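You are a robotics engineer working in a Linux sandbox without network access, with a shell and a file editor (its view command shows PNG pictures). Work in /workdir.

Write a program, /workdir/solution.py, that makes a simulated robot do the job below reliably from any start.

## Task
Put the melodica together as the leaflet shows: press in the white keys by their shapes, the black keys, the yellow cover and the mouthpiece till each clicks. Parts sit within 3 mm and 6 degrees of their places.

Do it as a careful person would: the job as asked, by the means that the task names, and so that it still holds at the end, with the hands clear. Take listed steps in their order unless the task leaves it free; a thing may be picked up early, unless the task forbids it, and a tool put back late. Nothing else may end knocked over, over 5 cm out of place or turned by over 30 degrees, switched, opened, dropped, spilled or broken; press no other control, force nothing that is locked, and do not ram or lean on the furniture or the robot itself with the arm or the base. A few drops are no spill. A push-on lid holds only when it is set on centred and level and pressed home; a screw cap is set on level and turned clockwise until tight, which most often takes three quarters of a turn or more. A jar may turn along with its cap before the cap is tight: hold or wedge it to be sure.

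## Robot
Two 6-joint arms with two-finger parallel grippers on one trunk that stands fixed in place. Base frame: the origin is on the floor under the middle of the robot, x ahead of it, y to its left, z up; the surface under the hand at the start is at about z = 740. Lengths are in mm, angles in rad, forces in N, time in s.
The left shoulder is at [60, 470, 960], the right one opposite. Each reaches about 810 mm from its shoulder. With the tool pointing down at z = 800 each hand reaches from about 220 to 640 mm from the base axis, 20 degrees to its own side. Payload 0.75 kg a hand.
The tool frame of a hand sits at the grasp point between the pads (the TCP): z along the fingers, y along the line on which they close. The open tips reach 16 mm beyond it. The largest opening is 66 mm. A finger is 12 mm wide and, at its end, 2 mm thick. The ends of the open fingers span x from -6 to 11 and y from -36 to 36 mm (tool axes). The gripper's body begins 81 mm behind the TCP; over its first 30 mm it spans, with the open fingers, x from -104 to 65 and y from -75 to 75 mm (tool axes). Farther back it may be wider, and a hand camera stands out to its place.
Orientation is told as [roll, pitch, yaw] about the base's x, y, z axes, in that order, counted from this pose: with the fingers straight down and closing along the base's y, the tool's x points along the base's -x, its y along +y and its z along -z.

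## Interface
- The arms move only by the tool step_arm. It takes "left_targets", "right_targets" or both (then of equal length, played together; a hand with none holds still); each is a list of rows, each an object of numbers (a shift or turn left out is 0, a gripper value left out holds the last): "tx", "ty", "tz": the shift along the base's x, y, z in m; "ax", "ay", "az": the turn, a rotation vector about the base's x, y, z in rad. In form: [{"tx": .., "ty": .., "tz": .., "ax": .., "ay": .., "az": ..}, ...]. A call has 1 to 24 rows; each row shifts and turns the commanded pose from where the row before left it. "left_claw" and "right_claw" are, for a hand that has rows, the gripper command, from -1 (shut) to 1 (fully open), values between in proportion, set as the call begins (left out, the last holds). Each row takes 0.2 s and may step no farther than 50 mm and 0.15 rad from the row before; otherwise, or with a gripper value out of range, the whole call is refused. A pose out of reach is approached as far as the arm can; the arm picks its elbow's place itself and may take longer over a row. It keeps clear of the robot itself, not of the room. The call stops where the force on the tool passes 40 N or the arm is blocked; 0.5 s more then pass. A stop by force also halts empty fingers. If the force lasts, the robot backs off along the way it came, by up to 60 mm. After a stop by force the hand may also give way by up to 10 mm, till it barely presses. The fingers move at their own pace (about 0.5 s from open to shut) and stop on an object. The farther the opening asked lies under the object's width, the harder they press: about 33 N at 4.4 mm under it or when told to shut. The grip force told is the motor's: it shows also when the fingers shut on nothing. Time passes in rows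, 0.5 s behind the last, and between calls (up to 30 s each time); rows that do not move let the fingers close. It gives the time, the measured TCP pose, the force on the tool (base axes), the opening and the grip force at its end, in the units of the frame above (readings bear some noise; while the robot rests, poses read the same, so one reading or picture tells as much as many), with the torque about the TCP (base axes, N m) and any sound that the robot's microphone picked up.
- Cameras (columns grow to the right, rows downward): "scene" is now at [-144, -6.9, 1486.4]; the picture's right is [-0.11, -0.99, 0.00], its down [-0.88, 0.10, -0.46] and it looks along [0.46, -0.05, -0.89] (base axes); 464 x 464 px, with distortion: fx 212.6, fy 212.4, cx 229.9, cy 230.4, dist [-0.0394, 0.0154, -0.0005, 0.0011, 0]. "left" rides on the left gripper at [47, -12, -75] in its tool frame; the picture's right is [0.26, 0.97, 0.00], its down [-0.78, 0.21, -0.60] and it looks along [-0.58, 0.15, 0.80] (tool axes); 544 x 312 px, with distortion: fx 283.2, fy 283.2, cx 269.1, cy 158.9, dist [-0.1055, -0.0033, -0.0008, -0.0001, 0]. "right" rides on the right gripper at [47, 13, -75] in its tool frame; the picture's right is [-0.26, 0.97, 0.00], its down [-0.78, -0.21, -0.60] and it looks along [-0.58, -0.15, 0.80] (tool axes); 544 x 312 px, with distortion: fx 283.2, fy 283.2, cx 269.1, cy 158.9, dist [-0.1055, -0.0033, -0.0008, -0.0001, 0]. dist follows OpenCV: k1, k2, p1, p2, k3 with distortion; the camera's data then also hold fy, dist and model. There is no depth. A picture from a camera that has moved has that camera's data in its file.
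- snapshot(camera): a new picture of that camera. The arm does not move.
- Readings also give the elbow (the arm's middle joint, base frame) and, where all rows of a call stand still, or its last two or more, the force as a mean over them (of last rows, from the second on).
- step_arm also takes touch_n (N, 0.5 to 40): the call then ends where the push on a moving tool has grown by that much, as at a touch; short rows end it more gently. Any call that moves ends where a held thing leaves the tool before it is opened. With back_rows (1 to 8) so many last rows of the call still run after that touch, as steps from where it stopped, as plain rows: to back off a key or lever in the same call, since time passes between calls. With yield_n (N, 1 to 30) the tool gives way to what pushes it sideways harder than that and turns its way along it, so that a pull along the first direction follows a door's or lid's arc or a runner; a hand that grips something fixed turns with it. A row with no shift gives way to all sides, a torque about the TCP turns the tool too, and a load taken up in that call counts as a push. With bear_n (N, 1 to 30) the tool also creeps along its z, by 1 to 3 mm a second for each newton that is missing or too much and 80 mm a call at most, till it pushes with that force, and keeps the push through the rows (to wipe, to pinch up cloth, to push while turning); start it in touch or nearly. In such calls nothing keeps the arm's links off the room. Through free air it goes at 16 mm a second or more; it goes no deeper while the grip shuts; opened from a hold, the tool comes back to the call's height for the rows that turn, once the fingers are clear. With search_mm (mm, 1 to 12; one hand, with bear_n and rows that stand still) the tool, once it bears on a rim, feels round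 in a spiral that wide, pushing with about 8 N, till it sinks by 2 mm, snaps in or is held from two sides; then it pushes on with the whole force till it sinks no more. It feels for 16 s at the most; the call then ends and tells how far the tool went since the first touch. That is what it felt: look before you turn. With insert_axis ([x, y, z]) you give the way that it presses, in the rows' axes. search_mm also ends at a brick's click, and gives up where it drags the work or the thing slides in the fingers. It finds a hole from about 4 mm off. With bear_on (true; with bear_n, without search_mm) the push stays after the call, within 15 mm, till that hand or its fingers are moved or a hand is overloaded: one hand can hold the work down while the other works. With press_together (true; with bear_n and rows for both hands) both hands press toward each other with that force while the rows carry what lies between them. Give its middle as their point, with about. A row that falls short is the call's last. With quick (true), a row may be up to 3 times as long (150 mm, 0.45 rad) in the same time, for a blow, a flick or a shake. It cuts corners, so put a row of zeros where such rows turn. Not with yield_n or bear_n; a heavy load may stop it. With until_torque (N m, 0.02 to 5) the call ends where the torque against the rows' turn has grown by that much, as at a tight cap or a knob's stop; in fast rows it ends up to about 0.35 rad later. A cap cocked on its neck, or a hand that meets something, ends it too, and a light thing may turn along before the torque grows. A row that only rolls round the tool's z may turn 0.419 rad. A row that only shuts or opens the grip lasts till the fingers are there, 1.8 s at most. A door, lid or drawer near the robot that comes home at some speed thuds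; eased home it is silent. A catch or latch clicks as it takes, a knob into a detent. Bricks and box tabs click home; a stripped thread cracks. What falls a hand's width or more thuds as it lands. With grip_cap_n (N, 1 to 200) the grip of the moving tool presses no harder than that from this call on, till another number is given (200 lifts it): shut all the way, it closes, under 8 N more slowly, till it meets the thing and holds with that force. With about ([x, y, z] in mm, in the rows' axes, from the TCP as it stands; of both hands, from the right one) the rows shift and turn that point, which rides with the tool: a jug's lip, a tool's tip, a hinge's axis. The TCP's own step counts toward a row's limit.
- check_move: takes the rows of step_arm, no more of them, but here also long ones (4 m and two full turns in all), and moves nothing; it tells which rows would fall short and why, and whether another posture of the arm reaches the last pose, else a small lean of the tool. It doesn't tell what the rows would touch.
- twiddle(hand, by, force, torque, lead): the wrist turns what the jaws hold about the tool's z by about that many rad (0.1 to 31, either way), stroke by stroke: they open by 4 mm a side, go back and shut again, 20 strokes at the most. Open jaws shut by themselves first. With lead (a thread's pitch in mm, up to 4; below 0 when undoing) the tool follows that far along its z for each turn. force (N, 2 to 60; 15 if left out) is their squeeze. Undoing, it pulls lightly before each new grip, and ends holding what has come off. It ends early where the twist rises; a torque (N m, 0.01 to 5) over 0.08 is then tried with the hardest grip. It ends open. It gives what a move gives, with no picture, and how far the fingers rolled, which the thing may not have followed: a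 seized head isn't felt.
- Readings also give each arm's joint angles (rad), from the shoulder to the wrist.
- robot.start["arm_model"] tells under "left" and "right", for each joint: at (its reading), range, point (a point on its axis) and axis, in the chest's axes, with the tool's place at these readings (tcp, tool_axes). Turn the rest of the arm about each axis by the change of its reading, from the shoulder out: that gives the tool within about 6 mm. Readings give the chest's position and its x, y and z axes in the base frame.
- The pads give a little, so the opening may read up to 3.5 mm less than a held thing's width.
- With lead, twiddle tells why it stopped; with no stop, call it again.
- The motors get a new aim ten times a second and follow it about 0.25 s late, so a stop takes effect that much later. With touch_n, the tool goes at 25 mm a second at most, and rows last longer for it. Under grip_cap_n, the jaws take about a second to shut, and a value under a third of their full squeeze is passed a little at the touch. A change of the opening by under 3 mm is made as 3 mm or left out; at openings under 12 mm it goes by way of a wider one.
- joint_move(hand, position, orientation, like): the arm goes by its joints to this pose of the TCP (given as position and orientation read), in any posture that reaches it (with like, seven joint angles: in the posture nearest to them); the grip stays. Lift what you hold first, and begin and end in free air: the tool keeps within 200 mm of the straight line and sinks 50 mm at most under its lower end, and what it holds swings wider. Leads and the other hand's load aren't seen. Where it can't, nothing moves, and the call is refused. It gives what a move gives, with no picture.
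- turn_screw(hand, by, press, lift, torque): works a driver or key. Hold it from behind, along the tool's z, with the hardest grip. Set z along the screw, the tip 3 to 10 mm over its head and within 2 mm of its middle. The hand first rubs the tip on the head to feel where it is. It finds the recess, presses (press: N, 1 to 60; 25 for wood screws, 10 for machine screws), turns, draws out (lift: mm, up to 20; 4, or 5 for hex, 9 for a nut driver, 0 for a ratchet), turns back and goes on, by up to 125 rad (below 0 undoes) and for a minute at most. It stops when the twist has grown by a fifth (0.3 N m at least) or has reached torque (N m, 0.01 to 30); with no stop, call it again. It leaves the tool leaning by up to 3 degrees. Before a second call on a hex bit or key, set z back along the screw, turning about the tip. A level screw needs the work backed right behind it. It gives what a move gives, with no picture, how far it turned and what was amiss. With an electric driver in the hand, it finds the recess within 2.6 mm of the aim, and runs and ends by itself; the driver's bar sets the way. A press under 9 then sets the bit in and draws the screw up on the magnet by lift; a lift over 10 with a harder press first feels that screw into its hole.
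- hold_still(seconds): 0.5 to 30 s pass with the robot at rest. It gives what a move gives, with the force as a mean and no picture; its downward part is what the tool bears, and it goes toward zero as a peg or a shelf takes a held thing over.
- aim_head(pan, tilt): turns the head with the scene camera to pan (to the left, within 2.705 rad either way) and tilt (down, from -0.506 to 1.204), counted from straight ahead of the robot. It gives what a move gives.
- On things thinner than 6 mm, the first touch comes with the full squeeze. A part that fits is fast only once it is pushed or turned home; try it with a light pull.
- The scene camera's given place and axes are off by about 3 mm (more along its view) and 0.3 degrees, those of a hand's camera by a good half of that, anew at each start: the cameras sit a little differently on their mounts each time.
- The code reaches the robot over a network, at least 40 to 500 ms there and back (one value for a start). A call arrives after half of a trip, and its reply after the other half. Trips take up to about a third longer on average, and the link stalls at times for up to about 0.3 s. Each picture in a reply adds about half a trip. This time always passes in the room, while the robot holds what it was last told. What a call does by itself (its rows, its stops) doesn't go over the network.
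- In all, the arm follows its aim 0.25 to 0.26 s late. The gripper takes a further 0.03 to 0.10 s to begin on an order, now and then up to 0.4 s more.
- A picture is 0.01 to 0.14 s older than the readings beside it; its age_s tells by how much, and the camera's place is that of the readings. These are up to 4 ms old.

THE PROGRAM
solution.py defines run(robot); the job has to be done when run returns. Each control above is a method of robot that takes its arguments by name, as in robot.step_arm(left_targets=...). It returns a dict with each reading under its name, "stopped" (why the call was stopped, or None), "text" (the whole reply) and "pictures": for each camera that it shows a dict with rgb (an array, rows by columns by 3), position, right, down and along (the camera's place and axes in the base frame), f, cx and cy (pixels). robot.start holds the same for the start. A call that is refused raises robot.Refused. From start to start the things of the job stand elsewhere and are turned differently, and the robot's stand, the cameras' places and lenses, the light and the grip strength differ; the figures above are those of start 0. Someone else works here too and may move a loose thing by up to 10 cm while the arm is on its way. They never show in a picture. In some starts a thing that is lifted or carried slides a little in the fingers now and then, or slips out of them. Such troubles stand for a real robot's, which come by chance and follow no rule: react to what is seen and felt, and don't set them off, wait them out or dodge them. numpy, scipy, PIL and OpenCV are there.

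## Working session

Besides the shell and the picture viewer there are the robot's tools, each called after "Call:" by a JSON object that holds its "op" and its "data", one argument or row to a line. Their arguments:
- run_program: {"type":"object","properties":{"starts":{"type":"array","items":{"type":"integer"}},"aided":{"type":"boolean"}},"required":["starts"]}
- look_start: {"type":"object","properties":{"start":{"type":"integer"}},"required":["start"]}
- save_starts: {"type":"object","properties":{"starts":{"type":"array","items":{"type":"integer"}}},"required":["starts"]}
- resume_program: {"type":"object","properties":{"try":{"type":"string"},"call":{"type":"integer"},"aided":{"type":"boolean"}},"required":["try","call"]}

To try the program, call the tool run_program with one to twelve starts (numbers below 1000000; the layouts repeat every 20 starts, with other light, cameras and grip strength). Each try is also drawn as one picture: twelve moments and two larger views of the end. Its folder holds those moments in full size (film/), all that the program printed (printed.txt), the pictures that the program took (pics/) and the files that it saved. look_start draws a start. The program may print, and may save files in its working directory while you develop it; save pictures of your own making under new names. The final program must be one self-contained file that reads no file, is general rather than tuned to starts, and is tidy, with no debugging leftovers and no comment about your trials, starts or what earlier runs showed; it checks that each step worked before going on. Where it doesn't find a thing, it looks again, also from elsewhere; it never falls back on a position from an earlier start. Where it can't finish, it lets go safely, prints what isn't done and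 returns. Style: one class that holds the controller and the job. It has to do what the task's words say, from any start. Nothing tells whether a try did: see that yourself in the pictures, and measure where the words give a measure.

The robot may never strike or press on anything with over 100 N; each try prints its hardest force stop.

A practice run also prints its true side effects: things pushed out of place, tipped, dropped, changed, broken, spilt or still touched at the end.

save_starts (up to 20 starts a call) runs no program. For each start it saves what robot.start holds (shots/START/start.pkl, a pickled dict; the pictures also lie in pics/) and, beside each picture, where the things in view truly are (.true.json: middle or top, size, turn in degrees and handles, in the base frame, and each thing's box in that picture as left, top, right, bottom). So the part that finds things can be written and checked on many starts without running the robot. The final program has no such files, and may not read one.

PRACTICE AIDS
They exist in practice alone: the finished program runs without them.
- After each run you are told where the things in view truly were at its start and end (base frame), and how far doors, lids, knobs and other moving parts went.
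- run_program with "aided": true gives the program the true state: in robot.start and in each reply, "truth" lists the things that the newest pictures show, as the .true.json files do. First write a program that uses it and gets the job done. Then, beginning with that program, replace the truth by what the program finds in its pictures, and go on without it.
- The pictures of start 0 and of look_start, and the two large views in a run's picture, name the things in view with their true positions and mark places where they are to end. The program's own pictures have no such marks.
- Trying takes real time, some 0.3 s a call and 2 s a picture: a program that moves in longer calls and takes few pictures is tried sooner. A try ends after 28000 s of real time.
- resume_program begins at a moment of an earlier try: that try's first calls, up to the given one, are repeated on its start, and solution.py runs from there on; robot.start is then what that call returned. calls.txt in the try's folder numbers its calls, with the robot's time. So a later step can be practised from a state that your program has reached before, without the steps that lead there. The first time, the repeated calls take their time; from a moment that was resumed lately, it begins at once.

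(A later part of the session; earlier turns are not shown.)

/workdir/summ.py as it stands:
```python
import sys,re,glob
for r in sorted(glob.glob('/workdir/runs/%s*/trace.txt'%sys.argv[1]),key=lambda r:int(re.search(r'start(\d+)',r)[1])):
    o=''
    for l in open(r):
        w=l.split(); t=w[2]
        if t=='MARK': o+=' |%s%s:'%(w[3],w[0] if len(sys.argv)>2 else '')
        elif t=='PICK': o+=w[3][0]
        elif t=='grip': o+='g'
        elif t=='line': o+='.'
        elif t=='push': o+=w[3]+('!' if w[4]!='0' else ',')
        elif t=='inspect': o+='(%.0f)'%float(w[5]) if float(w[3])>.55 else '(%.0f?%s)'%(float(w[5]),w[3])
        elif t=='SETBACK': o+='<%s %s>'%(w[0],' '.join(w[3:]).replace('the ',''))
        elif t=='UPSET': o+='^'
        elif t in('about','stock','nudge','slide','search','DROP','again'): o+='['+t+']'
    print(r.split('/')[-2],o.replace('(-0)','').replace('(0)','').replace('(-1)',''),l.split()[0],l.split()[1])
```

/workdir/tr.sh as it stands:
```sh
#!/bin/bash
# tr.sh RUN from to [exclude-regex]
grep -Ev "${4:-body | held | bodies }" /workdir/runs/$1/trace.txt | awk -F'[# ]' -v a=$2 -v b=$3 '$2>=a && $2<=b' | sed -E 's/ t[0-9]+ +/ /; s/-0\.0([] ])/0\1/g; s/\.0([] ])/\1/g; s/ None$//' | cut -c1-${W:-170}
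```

```bash
cd /workdir && ls runs | tail -12 && python summ.py 035 x 2>&1 | tail -150
```

```text
032_start42
032_start44
032_start56
032_start59
033_start59
034_start59
035_start45
035_start46
035_start49
035_start50
035_start64
035_start76
035_start45 [stock] |0#126:Lg..7,12,(6)12! |1#169:Mg..7,12! |2#199:Rg..7,12! |3#231:Lg.....7,(7)12!(1) |4#275:Mg......7,12,17,(3)12! |5#327:Mgg....7,12! |6#377:Rgg.......7,12!(1) |7#435:L<#440 part is not where it was> |7#440:[about][search]Lgg...........7,12,(6)12! |8#542:[search][stock]<#628 no white key is within reach> |8#628:[search][stock]<#710 no white key is within reach> |8#710:[search][stock]<#792 no white key is within reach> |8#792:[search]M<#819 part is not where it was> |8#819:[about][search][stock]<#920 no white key is within reach> |8#920:[search][stock]<#1007 no white key is within reach> |8#1007: #1007 t1572
035_start46 [stock] |0#121:Lg...7,12,(6)12! |1#163:Mg...7,12! |2#195:Rg......7,12! |3#230:Lg..7,12,(5)12! |4#271:Mg..7,12! |5#301:Mg..7,12,17,(3)12! |6#344:Rg...7,12! |7#380:Lg.....12,(9)12,17,23,^29,35,(1?0.49)<#429 right hand was stopped> |7#430:(1?0.45)[again](2?0.51)12,17,23,29,^35,(9?0.39)[again](3?0.49)12,17,23,^29,^35,(8)<#504 part did not go home> |7#504:(8)12! |8#522:Mgg..7,(4)12! |9#583:Rgg.7,12,12,(7)12! |10#643:bgg.....7,(4)12! |11#706:bgg..7,(4)12! |12#766:bgg...7,(3)12! |13#824:bgg...7,(5)12!(1) |14#885:bgg..7,12,(5)12!(2) |15#942:bggg..7,(4)12! |16#1014:bgg.....7,12,(3)12! |17#1077:cg..7,12,12,(3)12! |18#1120:[slide][again]mgg.....7,12!(1) |19#1199: #1199 t1877
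035_start49 [stock] |0#123:Lgg.....7,12,(6)12! |1#186:Mgg...7,12! |2#234:Rg..7,12! |3#269:Lg..........7,12,12,(8)12!(1) |4#323:Mg....7,12! |5#359:Mg..7,12! |6#390:Rg..7,12! |7#421:Lg.7,12,12,(6)12! |8#462:Mg...7,12! |9#494:Rg...................7,12,(7)12! |10#570:bg...............7,12,(3)12! |11#639:bgg........7,(4)12!(2) |12#708:bgg..........7,12,(5)12! |13#783:bgg.7,12,(5)12! |14#838:bgg.7,(5)12! |15#894:bg<#909 there is no way for right hand> |15#909:g.7,12,12,17,(1)12,17,23,29,35, |16#959:bgg..7,12,(6)12! |17#1021:cg..12! |18#1060:mg......7,12! |19#1103: #1103 t1434
035_start50 <#59 pictures of body do not agree><#115 pictures of body do not agree>[stock] |0#240:Lgg.....7,12,12,(8)12,17! |1#306:Mgg..12! |2#350:Rgg.7,12! |3#396:Lg.7,12,12,(9)12,17! |4#440:Mg.7,12! |5#468:Mg..7,12! |6#499:Rg.....7,12! |7#532:Lg.......7,12,12,(7)12!(0?0.54) |8#581:Mg........7,12! |9#619:Rg..7,12,12,(7)12! |10#661:bg..7,(4)12! |11#705:bg...7,12,(2)12! |12#750:bgg..7,(4)12!(8)12,17,23,29,^35, |13#822:bgg..7,(5)12!(1) |14#886:bgg...7,(5)12!(1) |15#945:bgg...7,12,(6)12!(1) |16#1006:[nudge]g[about]b<#1043 part is not where it was> |16#1043:[about]bgg..12,(2)12! |17#1108:cg..7,12,12,(3)12!(1) |18#1151:mg.....7,12! |19#1192: #1192 t1722
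035_start64 [stock] |0#122:Lg..7,12,12,(8)12,17! |1#165:Mg...7,12! |2#199:Rg..7,12! |3#229:Lg..7,12,(5)12! |4#271:Mg..7,12! |5#304:Mg..12! |6#332:R<#340 part is not where it was> |6#340:[about]Rg....7,12! |7#384:Lg...7,12,12,(7)12! |8#426:Mg..12! |9#454:Rg.7,12,12,(7)12! |10#493:bgg........7,12,(4)12! |11#566:bgg.7,12,(1)12! |12#622:bgg..7,12,(4)12! |13#682:[slide][again]bgg....7,(3)12! |14#763:bgg.7,12,17! |15#809:bgg....7,(4)12! |16#869:[nudge]g[about]bgg....................7,12! |17#972:cg..7,12,17,(2)12!(1) |18#1013:[slide][again]mgg...7,12,12,^17! |19#1090: #1090 t1658
035_start76 [stock] |0#125:Lg...7,12,12,(7)12! |1#167:Mg.7,12! |2#194:Rg.7,12,17! |3#223:Lg....7,12,(6)12! |4#265:Mg..7,12,17,(4)12! |5#307:Mgg..12! |6#352:Rgg..7,12! |7#401:Lgg..7,12,12,(7)12! |8#457:Mgg..7,12! |9#504:Rgg...7,(6)12! |10#565:bgg..7,(3)12! |11#622:bgg..7,(5)12! |12#680:bg....7,12!(1?0.51) |13#718:bgg..7,(4)12! |14#774:[nudge]g[about]bgg...........7,(4)12! |15#877:[nudge]<#885 part is not where it was> |15#885:[about][nudge]g[about]bggg..7,(5)12!(2) |16#997:[nudge]g<#1009 fingers missed part> |16#1009:[about][nudge]g<#1036 fingers missed part> |16#1036:[about][nudge]g<#1060 fingers missed part> |16#1061:[about][nudge]g<#1089 fingers missed part> |16#1089:[about][nudge]g<#1113 fingers missed part> |16#1113:[about][nudge]g<#1137 fingers missed part> |16#1137: #1137 t1907
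```

```bash
cd /workdir && cat src/p9_fitting.py
```

```text
    # ------------------------------------------------------------ watching the body

    def work(self):
        """The body with the parts that are in it, as one shape."""
        return assembled(len(self.seated))

    def body_prior(self, shift, turn):
        return dict(prior=stiffness((shift, shift, 0.2), (0.06, 0.06, turn)),
                    mean=flat_pose(*self.body[:2, 3], self.table, yaw_of(self.body)))

    def lookalikes(self):
        """The solids against which the next part does not show: the black keys that are in, if it is one."""
        return [placed(SHAPES["black"].solids[1], self.body @ part.pose) for part in self.seated
                if part.kind == "black" and len(self.seated) < len(KEY_SEATS)]

    def watch(self, hands):
        """Pictures from the hands. The first that shows the body tells where it is; the others are set right by it."""
        views, holder = [self.look(hand) for hand in hands], self.holder()
        screens = self.load_solids(holder, self.tool(holder)) if holder else []
        fit = max((fit_edges(views, self.work(), self.body, reaches=reaches, screens=screens, **self.body_prior(4, 2))
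                   for reaches in ((14, 9, 5, 3), (4, 3))), key=lambda fit: fit.share)
        for xs, ys in (([0], (-14, -7, 7, 14)), (PITCH * np.array([-1, -0.5, 0.5, 1]), [0]), ([0], (-7, 7))):
            if fit.share < 0.72:
                others = [fit_edges(views, self.work(), start, reaches=(9, 5, 3), screens=screens, **self.body_prior(10, 2))
                          for start in fit.pose @ flat_poses(xs, ys, 0, [0])]
                fit = max([fit] + [other for other in others if other.share > fit.share + 0.05], key=lambda one: one.share)
        self.note("body", fit.share, twist(inverse(self.body) @ fit.pose) * U)
        self.body = fit.pose
        fits = [(view, fit_edges([view], self.work(), self.body, reaches=(4, 3, 2), screens=screens,
                                 **self.body_prior(0.4, 0.1))) for view in views]
        self.note("bodies", [(f.share, f.count) for _, f in fits], twist(inverse(fits[0][1].pose) @ fits[-1][1].pose) * U)
        fits = [(view, fit) for view, fit in fits if fit.share > 0.4 and fit.count > 30]
        if not fits:
            self.body_astray = True
            raise Setback("the body is not where it was")
        self.body = fits[0][1].pose
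        for view, fit in fits:
            view.pose = self.body @ inverse(fit.pose) @ view.pose
        return [without(view, self.lookalikes()) for view in views]

    def post_watch(self, hand, kind, p, postures, elsewhere=False):
        """Take a hand to where its camera adds most to the other's view of a part, and is out of its way."""
        other, arm, probe = OTHER[hand], self.arms[hand], self.blank_view(hand)
        if self.opening(hand) < 50:
            self.grip(hand, FULL_OPENING, 1)
        solids = sum((self.arm_obstacles(other, q) for q in postures), [])
        centre = carry(p, CENTRES[kind])
        for count, farthest in ((300, 240), (1500, 340)):
            tools = self.viewpoints(hand, ring(centre, 2, 25), (120, farthest), 1.15, count, solids)[:100]
            if elsewhere:
                tools = tools[norm(((tools - self.tool(hand)) @ arm.mount)[:, :3, 3], axis=1) > 60]
            if len(tools) > 25:
                break
        if not len(tools):
            raise Setback("the %s camera cannot get at the seat" % hand)
        first = true_tool(other, self.arms[other].errors, postures[-1])
        screens = [placed(one, first) for one in hand_solids(other, 14)] + self.ground()[1:5]
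        ray = unit((inverse(p) @ first @ self.arms[other].mount)[:3, 3] - CENTRES[kind])
        merits = []
        for tool in tools:
            probe.pose = tool @ arm.mount
            slope = visible_edges(without(probe, self.lookalikes()), shaded(kind), p, screens).slope
            ends, depth = np.minimum(np.abs([slope[:, LENGTHWISE[kind]], slope @ ray]), 2).sum(1) + 1e-3
            merits.append(1 / (1 / ends + 2 / depth) / (3000 + effort_between(self.joints_for(hand, tool), arm.q)))
        self.travel(hand, tools[np.argmax(merits)])

    def find_body_again(self):
        """Look for a body that has been moved, first from above and then from near by."""
        for hand in HANDS:
            self.park(hand)
        rough = find_body(self.overview(), self.mat)
        rough = rough @ flat_pose(0, 0, self.table - rough[2, 3], np.pi * (rough[:2, 0] @ self.body[:2, 0] < 0))
        views = self.views_round(OTHER[self.holder() or "left"], carry(rough, BODY_Z * UP), 3)
        fit = max((fit_edges(views, self.work(), start, stiffness((10, 10, 0.2), (0.06, 0.06, 4)), (12, 8, 5, 3, 2))
                   for start in [self.body, *rough @ flat_poses((-10, 0, 10), (-12, 0, 12, 24), 0, [0])]),
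                  key=lambda fit: fit.share)
        self.note("again", fit.share, twist(inverse(self.body) @ fit.pose) * U, twist(inverse(rough) @ fit.pose) * U)
        if fit.share < 0.35:
            raise Setback("the body was not made out")
        if apart(fit.pose, self.body)[0] > 25:
            self.home = fit.pose @ inverse(self.body) @ self.home
        self.body, self.body_astray = fit.pose, False

    def best_place(self, kind):
        """Where the body should stand for the next part: near its own place, in easy reach, and with room round it."""
        steps = np.arange(-30, 31, 6)
        places = np.concatenate([[self.body], self.home @ flat_poses(steps, steps, 0, [0])])
        off = norm(places[:, :2, 3] - self.home[:2, 3], axis=1)
        solids = self.obstacles()[1 + len(self.work_solids()):]
        stretch = np.maximum(places[:, 0, 3] - 455, 0) * (kind != "mouthpiece")
        cost = (off / 12) ** 2 + stretch / 2.5 - room(places, BODY.points, solids, 14) / 3
        cost[1:] += 20 * (off[1:] > 31)
        cost[0] += 20 * (off[0] > 38) + (apart(self.body, self.home)[1] / (6 * DEG)) ** 2 - 5
        if kind == "mouthpiece":
            way = np.vstack([ring(carry(SOCKET, (-out, 0, 0)), 0, 10) for out in range(0, 73, 4)])
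            cost += np.minimum(barrier(room(places, way, solids, 15) - 1.5, 5), 8) * 3
        return places[cost.argmin()]

    def slide_body(self, place):
        """Slide the body to a place by a part that is in it near its middle, if one can be held."""
        options = []
        for seated, hand in itertools.product(self.seated[::-1], HANDS):
            if abs(seated.pose[0, 3]) < 35 and apart(place, self.body)[0] > 0.1:
                holds = self.picks(hand, Record(kind=seated.kind, pose=self.body @ seated.pose))
                holds.pose = seated.pose @ holds.pose
                holds = charged(holds, strain(self.joints_for(hand, place @ holds.pose))
                                + norm(spread_out(holds.pose, [TIP])[:, 0, :2], axis=1) / 30 - holds.width / 10)
                options += [(hand, hold) for hold in each(varied(holds, 1))]
        if options:
            hand, hold = min(options, key=lambda option: option[1].cost)
            self.grip(hand, hold.opening, 1)
            self.travel(hand, self.above(hand, self.body @ hold.pose @ pose(-25 * UP)))
            self.settle(hand, self.body @ hold.pose @ pose(-15 * UP))
            self.settle(hand, self.body @ hold.pose, 2)
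            self.grip(hand, 0, 4)
            grasp = inverse(self.body) @ self.tool(hand)
            for _ in range(2):
                self.straight(hand, place @ grasp, 4, free=False)
            self.note("slide", hand, twist(inverse(self.body) @ place) * U, twist(inverse(self.body) @ self.tool(hand) @ inverse(grasp)) * U, self.opening(hand), hold.width)
            self.body, self.body_astray = place, True
            self.let_go(hand, hold.opening)
            self.find_body_again()

    # ------------------------------------------------------------ setting parts in

    def push(self, ways, forces, far=20.0):
        """Push with each hand its way, harder each time, till a click is heard or a hand has gone so far.

        Sideways the arms are so soft that a hard push has to be short, or they count as blocked.
        """
        starts, clicks = {hand: self.tool(hand) for hand in ways}, self.clicks
        for force in forces:
            commands, quick = {}, len(ways) > 1 and force > FORCES[1]
            for hand, way in ways.items():
                gone = (self.tool(hand) - starts[hand])[:3, 3] @ way
                q, ahead = (self.joints_for(hand, shifted(starts[hand], (gone + more) * way)) for more in (0, 2))
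                lead = force * way @ jacobian(hand, q)[:3] / JOINT_STIFFNESS
                sliding = np.clip((ahead - q) / 0.001, -1, 1)
                commands[hand] = [self.command_for(hand, q + share * (lead + ahead - q), min(3 * share, 1) * sliding)
                                  for share in (SHORT_PULSE if quick else PULSE)]
            self.send(self.within_row_limits(commands, 2.9 if quick else 1), quick=quick)
            self.note("push", force, self.clicks - clicks, *[(self.tool(h) - starts[h])[:3, 3] @ self.body[:3, :3] for h in ways], self.reading["stopped"])
            if self.clicks > clicks or max(apart(self.tool(hand), starts[hand])[0] for hand in ways) > far:
                break

    def brace(self, hand):
        """Set a hand's open fingers against the body's far end, in line with the socket."""
        tools = []
        for tilt, turn, height in itertools.product(np.arange(-10, 41, 10) * DEG, (0, np.pi), (22, 27)):
            tool = pose((0, SOCKET[1, 3], height), rotations(1, tilt) @ FINGERS_DOWN @ rotations(2, turn)) @ pose(-TIP)
            tips = carry(tool, hand_points(hand, 40, True)[0])
            tools.append(shifted(tool, (BODY.corners[:, 0].max() - tips[tips[:, 2] < BODY_Z, 0].min(), 0, 0)))
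        clear = self.body @ shifted(np.array(tools), (7, 0, 0))
        cost = (self.stance_costs(hand, clear, 40, self.obstacles()) + clear[:, 2, 3] / 5 + 8 * clear[:, 2, 2]
                - 2 * clear[:, :3, 0] @ self.body[:3, 0])
        if np.isinf(cost.min()):
            raise Setback("the body's far end is out of reach")
        self.grip(hand, 40, 1)
        self.travel(hand, self.above(hand, clear[cost.argmin()]))
        self.settle(hand, clear[cost.argmin()], 2)
        self.straight(hand, self.body @ shifted(tools[cost.argmin()], (0.5, 0, 0)), 3, free=False)

    def ways_in(self, hand, kind):
        """Which way a hand pushes a part home, and the other hand the body if it would slide."""
        way = self.body[:3, :3] @ INWARD[kind]
        return {hand: way, OTHER[hand]: -way} if kind == "mouthpiece" else {hand: way}

    def insert(self, hand, seat):
        """Line the held part up with its seat, start it there and let go."""
        held, other = self.arms[hand].held, OTHER[hand]
        kind, mouth = held.kind, MOUTH[held.kind]
        seat = seat @ SYMMETRY[kind][self.setting_costs(hand, kind, seat, self.hold_of(hand)).argmin()]

        def goal(out):
            return self.body @ shifted(seat, -out * INWARD[kind]) @ inverse(held.pose)

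        def offsets():
            return misfit(kind, inverse(self.body @ seat) @ self.tool(hand) @ held.pose)

        def post(elsewhere):
            self.post_watch(other, kind, goal(mouth + 5) @ held.pose,
                            self.joints_for(hand, np.array([hover, goal(0)])), elsewhere)

        def measure(moves):
            views = self.watch((hand, other))
            while not self.track_held(hand, views, self.ground()[1:]) and moves:
                if len(views) > 1 + moves:
                    raise Setback("the part was not made out in the fingers")
                post(True)
                views = [view for view in views if view.hand == other] + self.watch((hand, other))
            self.note("  off", offsets().outs, offsets().beside, twist(inverse(self.body @ seat) @ self.tool(hand) @ held.pose) * U)
            return offsets()

        def at_mouth(off):
            return off.out < mouth + 1.7 and off.beside < 1.3 or off.out < mouth - 0.2 and off.beside < 2.5

        def started(off):
            landed = room(self.tool(hand), hand_points(hand, round(held.width), True)[0], self.work_solids(), 2)[0] < 1
            return (self.clicks > clicks or off.out < STARTED + 0.3 and off.beside < 2
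                    or landed and off.out < mouth + 0.2 and off.beside < 1
                    or off.outs.min() < STARTED - 2 and off.out < mouth + 1.3 and off.beside < 1.4)

        hover, clicks = self.above(hand, goal(mouth + 8)), self.clicks
        self.travel(hand, hover)
        post(False)
        measure(2)
        if np.isinf(self.setting_costs(hand, kind, seat, self.hold_of(hand), STARTED + 1.2).min()):
            raise Setback("the part has shifted in the fingers")
        self.settle(hand, goal(mouth + 8), 3)
        measure(2)
        if kind == "mouthpiece":
            self.brace(other)
        before, aim, pushes = np.inf, np.inf, 0
        for _ in range(24):
            off = measure(0) if aim < mouth + 2 else offsets()
            if at_mouth(off) and not started(off):
                pushes += 1
                self.push(self.ways_in(hand, kind), FORCES[:min(1 + pushes, 3)], max(off.out - 5, 0))
                off = measure(0)
            if started(off) or pushes == 4:
                break
            onward = off.beside < 1.1 and off.out < before - 1.5
            aim, before = (max(off.out - 5.5, mouth - 1.5), off.out) if onward else (mouth + 5.5, np.inf)
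            self.note("  line", off.out, off.beside, aim)
            self.straight(hand, goal(aim), 6, free=aim > mouth + 3.5)
        if not started(off):
            self.straight(hand, goal(mouth + 8), 6, free=False)
            raise Setback("the part did not find its seat")
        self.standing = clicks
        if self.clicks == clicks and np.ptp(off.outs) < 3:
            free = np.isfinite(crowding(hand, goal(0)[None], held.width, self.obstacles(), np.zeros(1))[0])
            if free or off.out > STARTED - 1:
                self.push(self.ways_in(hand, kind), FORCES[1:2 + free * (2 if kind == "mouthpiece" else 1)])
        self.let_go(hand, held.width + 6)

    def inspect(self, hand, kind, seat):
        """How far out of its seat a part stands; None if it is not in it. After a click it is most likely home."""
        views, loose = self.watch((hand, OTHER[hand])), np.abs(INWARD[kind]) > 0
        prior = stiffness(np.where(loose, 4, 0.3), np.where(np.arange(3) == LENGTHWISE[kind], 0.3, 1))
        fits = [fit_edges(views, shaded(kind), self.body @ shifted(seat, -out * INWARD[kind]), prior, reaches, self.ground()[1:])
                for out in (0, 3, 6, 9) for reaches in ((5, 3, 2), (2, 2))]
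        for fit in fits:
            vars(fit).update(vars(misfit(kind, inverse(self.body @ seat) @ fit.pose)))
        fit = max(fits, key=lambda fit: fit.share + 0.12 * (abs(fit.out) < 1.8 and self.clicks > self.standing))
        self.note("inspect", fit.share, fit.count, fit.out, fit.beside, twist(inverse(self.body @ seat) @ fit.pose) * U, pic=(views, [(SHAPES[kind], fit.pose)]))
        return fit if fit.share > 0.45 and fit.beside < 2.5 else None

    def press(self, kind, seat, outs):
        """Press a standing part home with closed fingertips, a slanting cover at its high end; tells which hand did it."""
        spot = PRESS_SPOTS[kind] + outs.max() * UP
        if kind == "cover" and np.ptp(outs) > 2:
            spot[0] = 0.7 * PEGS[kind][outs.argmax()][0]
        spot = carry(self.body @ seat, spot)
        turns = corners_of(np.arange(8) * np.pi / 4, (0, 0.2, 0.4), np.arange(12) * np.pi / 6)
        tools = shifted(leaning(*turns.T), spot + 6 * UP) @ pose(-TIP)
        costs = {hand: self.stance_costs(hand, tools, 0, self.obstacles()) + 30 * tools[:, 2, 2]
                 + effort_between(self.joints_for(hand, tools), self.arms[hand].q) / 300 for hand in HANDS}
        hand = min(HANDS, key=lambda hand: costs[hand].min())
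        if np.isinf(costs[hand].min()):
            raise Setback("the seat is out of reach")
        tool = tools[costs[hand].argmin()]
        self.grip(hand, 0, 1)
        self.travel(hand, self.above(hand, shifted(tool, 12 * UP)))
        self.settle(hand, tool, 1.5)
        self.straight(hand, shifted(tool, -8 * UP), 4, free=False)
        self.push({hand: -UP}, FORCES[1:-1])
        self.straight(hand, shifted(tool, 30 * UP), free=False)
        self.grip(hand, 40)
        return hand

    def press_mouthpiece(self, seat, out):
        """Take the started mouthpiece anew, near the socket, and push it home against the other hand."""
        part = Record(kind="mouthpiece", pose=self.body @ shifted(seat, -out * INWARD["mouthpiece"]))
        hand = "left" if self.body[1, 0] < 0 else "right"
        holds = self.picks(hand, Record(kind=part.kind, pose=self.body @ shifted(seat, 2 * INWARD[part.kind])))
        if not len(holds.cost):
            raise Setback("the mouthpiece is out of reach")
        self.brace(OTHER[hand])
        lever = -spread_out(holds.pose, [TIP])[:, 0, 0]
        self.take(hand, part, some(holds, (holds.cost + lever / 5).argmin()), self.ground()[1:])
        self.push(self.ways_in(hand, part.kind), FORCES)
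        self.let_go(hand, self.arms[hand].held.width + 8)
        return hand

    def mount(self, kind, seat):
        """Put one part in, or go on with it, till it is heard and seen to be home."""
        self.attempts[len(self.seated)] += 1
        if self.holder() and self.attempts[len(self.seated)] % 2:
            self.put_down(self.holder())
        if self.body_astray:
            self.find_body_again()
        if self.standing is None and not self.holder():
            self.clear_doubts(kind)
            started = [part for part in self.parts if part.kind == kind and self.in_seat(part, seat)]
            self.forget(started)
            self.standing = self.clicks if started else None
        if self.standing is None:
            if not self.holder():
                self.slide_body(self.best_place(kind))
            hand = self.fetch(kind, seat)
            self.insert(hand, seat)
        else:
            hand = self.face(kind, seat)
        for presses in range(3):
            if kind == "mouthpiece" or presses:
                self.rise(OTHER[hand])
                self.post_watch(OTHER[hand], kind, self.body @ seat, [self.arms[hand].q])
            off = self.inspect(hand, kind, seat)
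            if not off:
                self.find_body_again()
                off = self.inspect(self.face(kind, seat), kind, seat)
            if not off or presses == 2 and off.out > MOUTH[kind] - 1:
                self.standing = None
                self.doubts.append((self.body @ seat)[:3, 3])
                raise Setback("the part did not stay in its seat")
            if off.out < 2.5 and self.clicks > self.standing or off.out < 1.5 and presses == 2:
                self.standing = None
                self.seated.append(Record(kind=kind, pose=seat))
                return
            if presses < 2:
                hand = self.press_mouthpiece(seat, off.out) if kind == "mouthpiece" else self.press(kind, seat, off.outs)
        raise Setback("the part did not go home")

    def in_seat(self, part, seat):
        """Whether a part that was found as a loose one is in fact started in the seat."""
        offs = [misfit(part.kind, p) for p in inverse(self.body @ seat) @ part.pose @ SYMMETRY[part.kind]]
        return any(off.out < STARTED and off.beside < 3 for off in offs)

    def face(self, kind, seat):
        """Point both cameras at a seat; tells the nearer hand."""
        centre = carry(self.body @ seat, CENTRES[kind])
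        hand = "left" if centre[1] > 0 else "right"
        tools = self.viewpoints(hand, centre, (140, 220), 0.6, 40, [])
        if not len(tools):
            raise Setback("the %s camera cannot get at the seat" % hand)
        self.travel(hand, tools[0])
        self.post_watch(OTHER[hand], kind, self.body @ seat, [self.arms[hand].q])
        return hand

    # ------------------------------------------------------------ the job

    def persist(self, tries, step, *arguments):
        """Do a step, starting anew after each setback; tells the last setback if it never worked."""
        for _ in range(tries):
            try:
                for hand in HANDS:
                    self.rise(hand)
                step(*arguments)
                return None
            except (Setback, self.robot.Refused) as setback:
                trouble = str(setback)
                self.note("SETBACK", trouble)
        return trouble

    def assemble(self):
        """The whole job, in the leaflet's order."""
        trouble = self.persist(4, self.calibrate) or self.persist(3, self.take_stock)
        for kind, seat in JOB:
            trouble = trouble or self.persist(10, self.mount, kind, seat)
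        self.finish(trouble)

    def finish(self, trouble):
        """Free the hands, take them clear and tell what is not done."""
        if self.holder():
            self.persist(3, self.put_down, self.holder())
        if not trouble and apart(self.body, self.home)[0] > 40:
            self.persist(1, self.slide_body, self.best_place("mouthpiece"))
        for hand in HANDS:
            self.persist(3, self.park, hand)
        if trouble:
            left = collections.Counter(NAMES[kind] for kind, _ in JOB[len(self.seated):])
            print("Stopped: %s. Not in place: %s." % (trouble, ", ".join("%d x %s" % (n, name) for name, n in left.items())))
        else:
            print("All parts are in place.")


def run(robot):
    Assembler(robot).assemble()
```

```bash
cd /workdir && W=200 ./tr.sh 035_start46 380 522 ' bodies ' | head -150; grep -n -i "stopped\|force stop\|passed" runs/035_start46/texts.txt | head -20; cat runs/035_start46/printed.txt | tail
```

```text
#380 body 0.78 [-0.8 1.5 -0.1 0 0.1 0]
#380 inspect 0.89 197 -0.09 0.34 [0.3 0.1 -0.3 0.4 0.2 0.1]
#380 MARK 7 cpu 48.98
#380 PICK L right [317.4 -522.2 755.6] [0 0 1] 7.64 ([-2.7 49 8.7] [0 -0.3 -1])
#383 take right 0.80 51 6.69 [0.3 -0.4 0.4 0.2 0.2 0]
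#386 take right 0.76 108 12.23 [0.1 -0.3 0.2 0.3 0.1 0]
#389 grip [0 -0.3 1.1 0.2 0.2 -0.2] 14.90 14.85
#391 held right 0.67 38 2.38 [-0.4 0 -0.2 0 -1.2 0.2]
#391 CHAIN right 7.70 ([-2.7 48.2 7.5] [0 -0.3 -1])
#395 body 0.80 [-0.1 0.5 -0.1 0 0 0]
#395 held right 0.84 201 11.24 [0.4 0.1 -1.7 -0.4 0.8 -0.1]
#395 off [45.9 44.8] 1.63 [1.1 1.1 45.4 -0.9 0.3 -0.3]
#398 body 0.83 [-0.4 0.1 0.1 0 0 0.1]
#398 held right 0.82 194 14.90 [0 0 -0.2 -0.1 0.4 0.1]
#398 off [17.4 17.1] 1.22 [-0.1 1.2 17.3 -0.2 0.3 -0.2]
#398 line 17.41 1.22 14.50
#399 line 13.45 1.37 14.50
#400 line 16.21 2.19 14.50
#401 line 16.59 1.88 14.50
#402 line 14.22 0.85 8.72
#405 body 0.84 [-0.1 -0.1 0 0 0 0.1]
#405 held right 0.80 189 15.20 [-0.1 0 0.1 -0.3 -0.5 -0.2]
#405 off [8.6 9] 0.78 [0.5 -0.6 8.8 0.3 0.3 0.1]
#406 push 12 0 [0.7 -0.5 1.8]
#410 body 0.79 [-0.4 0.4 0 0 0.1 0]
#410 inspect 0.65 235 9.45 0.94 [-0.6 -0.6 9.2 -0.3 -0.3 -0.2]
#416 push 12 0 [0.1 0 -0.1]
#417 push 17 0 [-0.1 0 -0.1]
#418 push 23 0 [-0.5 0.1 0]
#419 UPSET stopped in row 6 (right hand): the force on the tool passed its limit at 41 N (the readings are from after the stop); the commanded pose is now the measured one
#419 push 29 0 [-4.1 0.2 -0.5] stopped in row 6 (right hand): the force on the tool passed its limit at 41 N (the readings are from after the stop); the commanded pose is now the measured one
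#420 push 35 0 [-3.8 -1.9 -3.2]
#425 body 0.77 [7.3 -3 -0.3 0 0 -0.1]
#425 inspect 0.49 254 0.96 0.34 [0.2 0 0.7 -0.4 0 -0.3]
#429 SETBACK the right hand was stopped
#430 MARK 7 cpu 52.69
#437 body 0.76 [0 0.4 -0.3 0 0 0]
#437 inspect 0.45 287 1.10 0.25 [0.1 0.1 1.1 0 0 -0.3]
#448 again 0.81 [0.4 -0.1 0 0 0 0.1] [-11 3.7 -0.4 0 0 0.9]
#452 body 0.77 [-0.7 -0.4 0.1 0 -0.1 0]
#452 inspect 0.51 255 2.39 0.22 [-0.1 -0.2 2 0.6 0 0.1]
#461 push 12 0 [0.1 0.3 0.5]
#462 push 17 0 [-0.2 -0.1 0]
#463 push 23 0 [-0.5 0.1 -0.1]
#464 push 29 0 [-0.8 0.7 -0.5]
#465 UPSET stopped in row 6 (left hand): the force on the tool passed its limit at 46 N (the readings are from after the stop); the commanded pose is now the measured one
#465 push 35 0 [0.7 2.6 -1.7] stopped in row 6 (left hand): the force on the tool passed its limit at 46 N (the readings are from after the stop); the commanded pose is now the measured one
#470 body 0.75 [5.1 4.9 -0.5 0 0 0.5]
#470 inspect 0.39 214 9.44 1.18 [-0.6 -0.3 9 -0.7 -0.1 0.9]
#481 again 0.80 [0.1 0.1 0.4 0 0.1 0] [-11.3 5.3 -0.2 0 0 -0.3]
#486 body 0.77 [0.1 0.2 -0.2 0 -0.1 0]
#486 inspect 0.49 202 3.35 0.70 [-0.5 -0.1 2.9 0.7 -0.1 0.4]
#495 push 12 0 [1.8 0.3 0.4]
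#496 push 17 0 [4.1 -2.6 -1.1]
#497 push 23 0 [4.6 -2.7 -1.4]
#498 UPSET stopped in row 8 (left hand): the force on the tool passed its limit at 40 N (the readings are from after the stop); the commanded pose is now the measured one
#498 push 29 0 [6 -4.4 -0.3] stopped in row 8 (left hand): the force on the tool passed its limit at 40 N (the readings are from after the stop); the commanded pose is now the measured one
#499 UPSET stopped in row 6 (left hand): the force on the tool passed its limit at 80 N (the readings are from after the stop); the commanded pose is now the measured one
#499 push 35 0 [19.9 0.3 -21.5] stopped in row 6 (left hand): the force on the tool passed its limit at 80 N (the readings are from after the stop); the commanded pose is now the measured one
#504 body 0.71 [-15.8 0.6 0 0 -0.2 -0.7]
#504 inspect 0.85 276 7.80 1.15 [1.1 -0.2 6.2 -2.5 0.7 0]
#504 SETBACK the part did not go home
#504 MARK 7 cpu 61.60
#509 body 0.71 [0.2 0.2 -0.5 -0.1 -0.1 -0.1]
#509 inspect 0.91 253 7.98 0.78 [0.7 -0.1 6.4 -2.5 0.6 0.1]
#515 push 12 1 [-3.2 1.8 -5.4]
#522 body 0.58 [0 -0.3 0.1 0 0 0.1]
#522 inspect 0.95 199 -0.50 0.08 [0 0 -0.5 0 0.2 0.1]
#522 MARK 8 cpu 63.92
#522 PICK M right [636 -476.2 755.5] [0 0 1] 7.50 ([0 -18.1 6] [0 0.7 -0.7]) ([0 22.4 7.3] [0 -0.5 -0.9])
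6077:stopped in row 6 (right hand): the force on the tool passed its limit at 41 N (the readings are from after the stop); the commanded pose is now the measured one
6936:stopped in row 6 (left hand): the force on the tool passed its limit at 46 N (the readings are from after the stop); the commanded pose is now the measured one
7534:stopped in row 8 (left hand): the force on the tool passed its limit at 40 N (the readings are from after the stop); the commanded pose is now the measured one
7558:stopped in row 6 (left hand): the force on the tool passed its limit at 80 N (the readings are from after the stop); the commanded pose is now the measured one
All parts are in place.
```

```bash
cd /workdir && cat sh.py; ls runs/035_start46/d | sort -n | tr '\n' ' '; cat src/p2_models.py
```

```text
from exp4 import *
run=sys.argv[1]; ims=[];lab=[]; sc=float(os.environ.get('SC',1.5))
for n in sys.argv[2:]:
    d=loadd(run,n)
    for v in d['views']: ims.append(draw(v,[] if os.environ.get('RAW') else d['shapes'],sc)); lab.append(n+v.hand[0])
sheet(ims,'v/a.png',int(os.environ.get('C',2)),1,lab)
124.pkl 127.pkl 132.pkl 136.pkl 139.pkl 144.pkl 148.pkl 152.pkl 163.pkl 166.pkl 169.pkl 174.pkl 179.pkl 182.pkl 187.pkl 190.pkl 195.pkl 198.pkl 201.pkl 206.pkl 211.pkl 214.pkl 222.pkl 226.pkl 230.pkl 233.pkl 236.pkl 241.pkl 246.pkl 249.pkl 253.pkl 257.pkl 261.pkl 271.pkl 274.pkl 277.pkl 282.pkl 286.pkl 289.pkl 293.pkl 296.pkl 301.pkl 304.pkl 307.pkl 313.pkl 317.pkl 320.pkl 324.pkl 327.pkl 333.pkl 344.pkl 347.pkl 350.pkl 357.pkl 362.pkl 365.pkl 369.pkl 372.pkl 375.pkl 380.pkl 383.pkl 386.pkl 391.pkl 395.pkl 398.pkl 405.pkl 410.pkl 425.pkl 437.pkl 452.pkl 470.pkl 486.pkl 504.pkl 509.pkl 522.pkl 525.pkl 528.pkl 536.pkl 538.pkl 541.pkl 544.pkl 551.pkl 558.pkl 561.pkl 565.pkl 568.pkl 572.pkl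 583.pkl 587.pkl 590.pkl 595.pkl 599.pkl 602.pkl 605.pkl 611.pkl 617.pkl 620.pkl 623.pkl 627.pkl 632.pkl 643.pkl 646.pkl 649.pkl 656.pkl 659.pkl 662.pkl 665.pkl 674.pkl 679.pkl 682.pkl 689.pkl 692.pkl 696.pkl 706.pkl 709.pkl 712.pkl 718.pkl 721.pkl 724.pkl 727.pkl 735.pkl 741.pkl 744.pkl 748.pkl 751.pkl 755.pkl 766.pkl 769.pkl 772.pkl 777.pkl 780.pkl 783.pkl 786.pkl 793.pkl 799.pkl 802.pkl 807.pkl 810.pkl 814.pkl 824.pkl 827.pkl 830.pkl 835.pkl 838.pkl 841.pkl 844.pkl 851.pkl 857.pkl 860.pkl 864.pkl 867.pkl 870.pkl 874.pkl 885.pkl 888.pkl 891.pkl 896.pkl 899.pkl 902.pkl 905.pkl 911.pkl 917.pkl 920.pkl 924.pkl 928.pkl 932.pkl 942.pkl 945.pkl 948.pkl 953.pkl 955.pkl 958.pkl 961.pkl 967.pkl 971.pkl 974.pkl 977.pkl 984.pkl 990.pkl 993.pkl 997.pkl 1000.pkl 1004.pkl 1014.pkl 1017.pkl 1020.pkl 1025.pkl 1027.pkl 1030.pkl 1033.pkl 1039.pkl 1045.pkl 1048.pkl 1053.pkl 1057.pkl 1061.pkl 1065.pkl 1077.pkl 1080.pkl 1083.pkl 1088.pkl 1094.pkl 1097.pkl 1101.pkl 1105.pkl 1110.pkl 1120.pkl 1143.pkl 1146.pkl 1151.pkl 1154.pkl 1157.pkl 1160.pkl 1166.pkl 1172.pkl 1175.pkl 1185.pkl 1188.pkl 1192.pkl 1199.pkl 

# ---------------------------------------------------------------- the gripper

TIP = np.array([3.45, 0.0, 15.4])
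FULL_OPENING, PAD_GIVE = 66.0, 1.0
GENTLE_GRIP, FULL_GRIP = 7, 200


@functools.lru_cache(200)
def finger_blades(opening):
    half = opening / 2
    return [solid(np.vstack([corners_of((-1.3, 8.2), s * (half + np.array([0.1, 1.56])), [15.4]),
                             corners_of((-20.4, 18.5), s * (half + np.array([5.3, 25.0])), [-37.15])]))
            for s in (1, -1)]


@functools.lru_cache(200)
def finger_solids(opening):
    half = opening / 2
    knuckle = [(-20.4, -37), (18.5, -37), (25.5, -45), (27.5, -51), (24, -58), (17, -74), (-21, -74), (-28, -55)]
    return finger_blades(opening) + [
        solid([(x, s * (half + y), z) for x, z in knuckle for y in (5.3, 26.5)]) for s in (1, -1)]


@functools.lru_cache(None)
def palm_solids(hand):
    camera_y = -13 * SIDE[hand]
    housing = [(-121, -121), (-108, -95), (-98, -95), (-58, -113), (-38, -116), (-38, -136), (-78, -141)]
    return [box((-22, 18), (-77, 77), (-99, -72)),
            solid(np.vstack([corners_of((-41, 33), (-25, 25), (-102, -88)),
                             corners_of((-22, 18), (-77, 77), (-99, -88))])),
            box((17, 63), (camera_y - 12, camera_y + 12), (-95, -71)),
            box((-41, 16), (-26, 26), (-136, -98)),
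            solid([(x, y, z) for x, z in housing for y in (-26, 26)]),
            solid(np.vstack([ring((0, 0, z), 2, 45, 8) for z in (-228, -130)]))]


def hand_solids(hand, opening):
    return finger_solids(opening) + palm_solids(hand)


@functools.lru_cache(None)
def hand_points(hand, opening, fine):
    """Points all over a gripper's fingertips, and over the rest of it."""
    points = skin(hand_solids(hand, opening), 11 if fine else 24)
    if fine:
        blades = skin(finger_blades(opening), 2.5)
        pads = corners_of((-3, 0, 3, 6, 9.7), np.array([1, -1]) * (opening / 2 + 1.5), (11, 16))
        points = np.vstack([points, blades[blades[:, 2] > -8], pads])
    return points[points[:, 2] > -20], points[points[:, 2] <= -20]


def arm_solids(hand, q, opening):
    tool, elbow, wrist = forward(hand, q)
    forearm = pose(elbow, rotations(2, q[0]) @ rotations(1, q[1] + q[2]))
    return [placed(FOREARM_SOLID, forearm)] + [placed(one, tool) for one in hand_solids(hand, opening)]


OUTLINE = solid(np.vstack([one.corners for one in hand_solids("left", 30)])).corners
FOREARM_RADIUS = 45.0
FOREARM_SOLID = solid(np.vstack([ring((0, 0, z), 2, FOREARM_RADIUS, 8) for z in (-40, FOREARM)]))
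TRUNK = [box((-300, 177), (-610, 610), (772, 834))] + [
    solid(np.vstack([ring((*SHOULDER[hand][:2], z), 2, 85, 8) for z in (830, 1010)])) for hand in HANDS]


# ---------------------------------------------------------------- the melodica

PITCH = 21.5
PLATE_Z, BODY_Z, PEG_LENGTH, HOLE_RADIUS = 24.5, 36.5, 9.0, 2.7
WHITE_ORDER = ("L", "M", "R", "L", "M", "M", "R", "L", "M", "R")
TAIL = {"L": (-10.15, 4.7), "M": (-4.7, 4.7), "R": (-4.7, 10.15)}
WHITE_X, WHITE_Y = PITCH * (np.arange(10) - 4.5), -6.5
BLACK_X, BLACK_Y = PITCH * np.array([-4.0, -3, -1, 0, 1, 3, 4]), 16.6
COVER_Y = 49.8
PEGS = {kind: [(0, -36), (np.mean(TAIL[kind]), 36)] for kind in TAIL}
PEGS.update(black=[(0, -22.0), (0, 24.0)], cover=[(-119, 0), (119, 0)])
KEY_SEATS = ([(kind, pose((x, WHITE_Y, PLATE_Z))) for kind, x in zip(WHITE_ORDER, WHITE_X)]
             + [("black", pose((x, BLACK_Y, PLATE_Z))) for x in BLACK_X])
HOLES = np.array([carry(seat, (*peg, 0)) for kind, seat in KEY_SEATS for peg in PEGS[kind]])


def peg_solids(kind):
    return [solid(np.vstack([ring((*peg, z), 2, radius) for z, radius in ((0, 2.5), (-6.5, 2.5), (-PEG_LENGTH, 1))]))
            for peg in PEGS[kind]]


def white_solids(kind):
    return [box((-10.15, 10.15), (-56, -11.1), (0, 12)), box(TAIL[kind], (-11.1, 56), (0, 12))] + peg_solids(kind)


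def black_solids():
    ridge = np.vstack([corners_of((-4.5, 4.5), (-32.8, 15.4), [11.8]), corners_of((-4.3, 4.3), (-27.7, 15.4), [20.6])])
    return [box((-4.5, 4.5), (-32.8, 32.7), (0, 11.8)), solid(ridge)] + peg_solids("black")


def mouthpiece_solids():
    profiles = (((0, 5.6), (12.5, 5.6), (14, 4.6)), ((0, 10), (-14, 10), (-20.5, 8.6)),
                ((-20.5, 8.6), (-45.5, 7.1), (-48, 4.8)))
    return [solid(np.vstack([ring((x, 0, 0), 0, radius, 16) for x, radius in profile])) for profile in profiles]


def cover_solids():
    return [solid(np.vstack([corners_of((-134, 134), (-16, 16), (1, 7.4)),
                             corners_of((-133, 133), (-15, 15), (0, 8.4))]))] + peg_solids("cover")


def rack_solids(length, width, rails, height):
    return [box((-length / 2, length / 2), (-width / 2, width / 2), (0, 5))] + [
        box((side * x - 3, side * x + 3), (-width / 2, width / 2), (5, height)) for x in rails for side in (1, -1)]


def hole_rims(centres):
    """The rims of holes in a level face, as a shape."""
    outward = np.tile(ring((0, 0, 0), 2, 1, 8), (len(centres), 1))
    points, up = np.repeat(centres, 8, 0) + HOLE_RADIUS * outward, np.tile(UP, (len(outward), 1))
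    return Record(solids=[], points=points, corners=points, along=np.cross(up, outward),
                  faces=np.stack([up, -outward], 1), across=9 * np.stack([outward, -up], 1),
                  sharp=np.ones(len(points), bool), tone=np.full(len(points), LIGHT))


BODY = shape_of([box((side * 108.5, side * 135), (-65, 66.5), (0, BODY_Z)) for side in (1, -1)]
                + [box((-108.5, 108.5), (50.5, 66.5), (0, BODY_Z)),
                   box((-108.5, 108.5), (-64.6, 50.5), (0, PLATE_Z))], 4)
SHAPES = {kind: shape_of(white_solids(kind), 2.5, LIGHT) for kind in TAIL}
SHAPES.update(black=shape_of(black_solids(), 1.8, DARK), cover=shape_of(cover_solids(), 3, YELLOW),
              mouthpiece=shape_of(mouthpiece_solids(), 2, LIGHT))
WHITE_RACK = shape_of(rack_solids(264, 220, (46, 94), 17), 6)
BLACK_RACK = shape_of(rack_solids(170, 180, (36, 60), 17), 6)
LEAFLET_LEAN = pose(turn=(0, 0.55, 0))
LEAFLET = solid(np.vstack([carry(LEAFLET_LEAN, corners_of((-3, 6), (-215, 215), (0, 307))),
                           corners_of([170], (-215, 215), [0])]))
STAND_HEIGHT = 14.0
STANDS = {"cover": [box((side * 80, side * 90), (-23, 23), (-STAND_HEIGHT, 0)) for side in (1, -1)]
          + [box((-80, 80), (-9, 9), (-STAND_HEIGHT, 4 - STAND_HEIGHT))],
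          "mouthpiece": [box((-49, 11), (-18, 18), (-16, -10)), box((-22, 8), (-16.5, 16.5), (-16, -4))]}
SOCKET = pose((-135, -18.2, 20.1))
CENTRES = {kind: np.array([0.0, 0, 6]) for kind in SHAPES} | {"black": np.array([0.0, 0, 9]), "mouthpiece": np.array([-17.0, 0, 0])}
JOB = KEY_SEATS + [("cover", pose((0, COVER_Y, BODY_Z))), ("mouthpiece", SOCKET)]
RIMS = hole_rims(np.vstack([HOLES, [(x, COVER_Y, BODY_Z) for x, _ in PEGS["cover"]]]))
# The turns that leave a part as it is, and the way that it goes into its seat.
SYMMETRY = {kind: np.eye(4)[None] for kind in SHAPES} | {
    "cover": np.array([np.eye(4), pose(turn=np.pi * UP)]),
    "mouthpiece": np.array([pose(turn=(turn * DEG, 0, 0)) for turn in range(0, 360, 20)])}
INWARD = {kind: -UP for kind in SHAPES} | {"mouthpiece": np.array([1.0, 0, 0])}
LENGTHWISE = {kind: 1 for kind in SHAPES} | {"cover": 0, "mouthpiece": 0}
# How far from home a part stands at the mouth of its seat, and when it is started so that it stays.
MOUTH = {kind: PEG_LENGTH for kind in SHAPES} | {"mouthpiece": 14.0}
STARTED = 7.5
PRESS_SPOTS = {kind: np.array([0.0, -17, 12]) for kind in TAIL} | {"black": 20.6 * UP, "cover": 8.4 * UP}
NAMES = {kind: "white key" for kind in TAIL} | {"black": "black key", "cover": "cover", "mouthpiece": "mouthpiece"}


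@functools.lru_cache(None)
def shaded(kind, ends_only=False):
    """A part's shape as it shows in a hand's shadow, or just those edges that run across its length."""
    shape = SHAPES[kind]
    keep = (np.abs(shape.along[:, LENGTHWISE[kind]]) < 0.7) | (not ends_only)
    edges = {name: getattr(shape, name)[keep] for name in ("points", "along", "faces", "across", "sharp")}
    return Record(**vars(shape) | edges | {"tone": np.where(shape.tone == LIGHT, PLAIN, shape.tone)[keep]})


@functools.lru_cache(2)
def assembled(count):
    """The body with the first so many parts in it, as one shape."""
    whole = joined([(BODY, np.eye(4)), (RIMS, np.eye(4))] + [(SHAPES[kind], seat) for kind, seat in JOB[:count]])
    whole.solids = [one for one in whole.solids if np.ptp(one.corners, axis=0).max() > PEG_LENGTH + 1]
    return whole


def misfit(kind, p):
    """From a part's pose in its seat's frame: how far out each peg is, and the most that one is out and beside."""
    marks = np.array([(14, 0, 0), (-10, 0, 0)] if kind == "mouthpiece" else [(*peg, -4) for peg in PEGS[kind]])
    gaps = carry(p, marks) - marks
    outs = -gaps @ INWARD[kind]
    return Record(outs=outs, out=outs.max(), beside=norm(gaps + np.outer(outs, INWARD[kind]), axis=1).max())
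```

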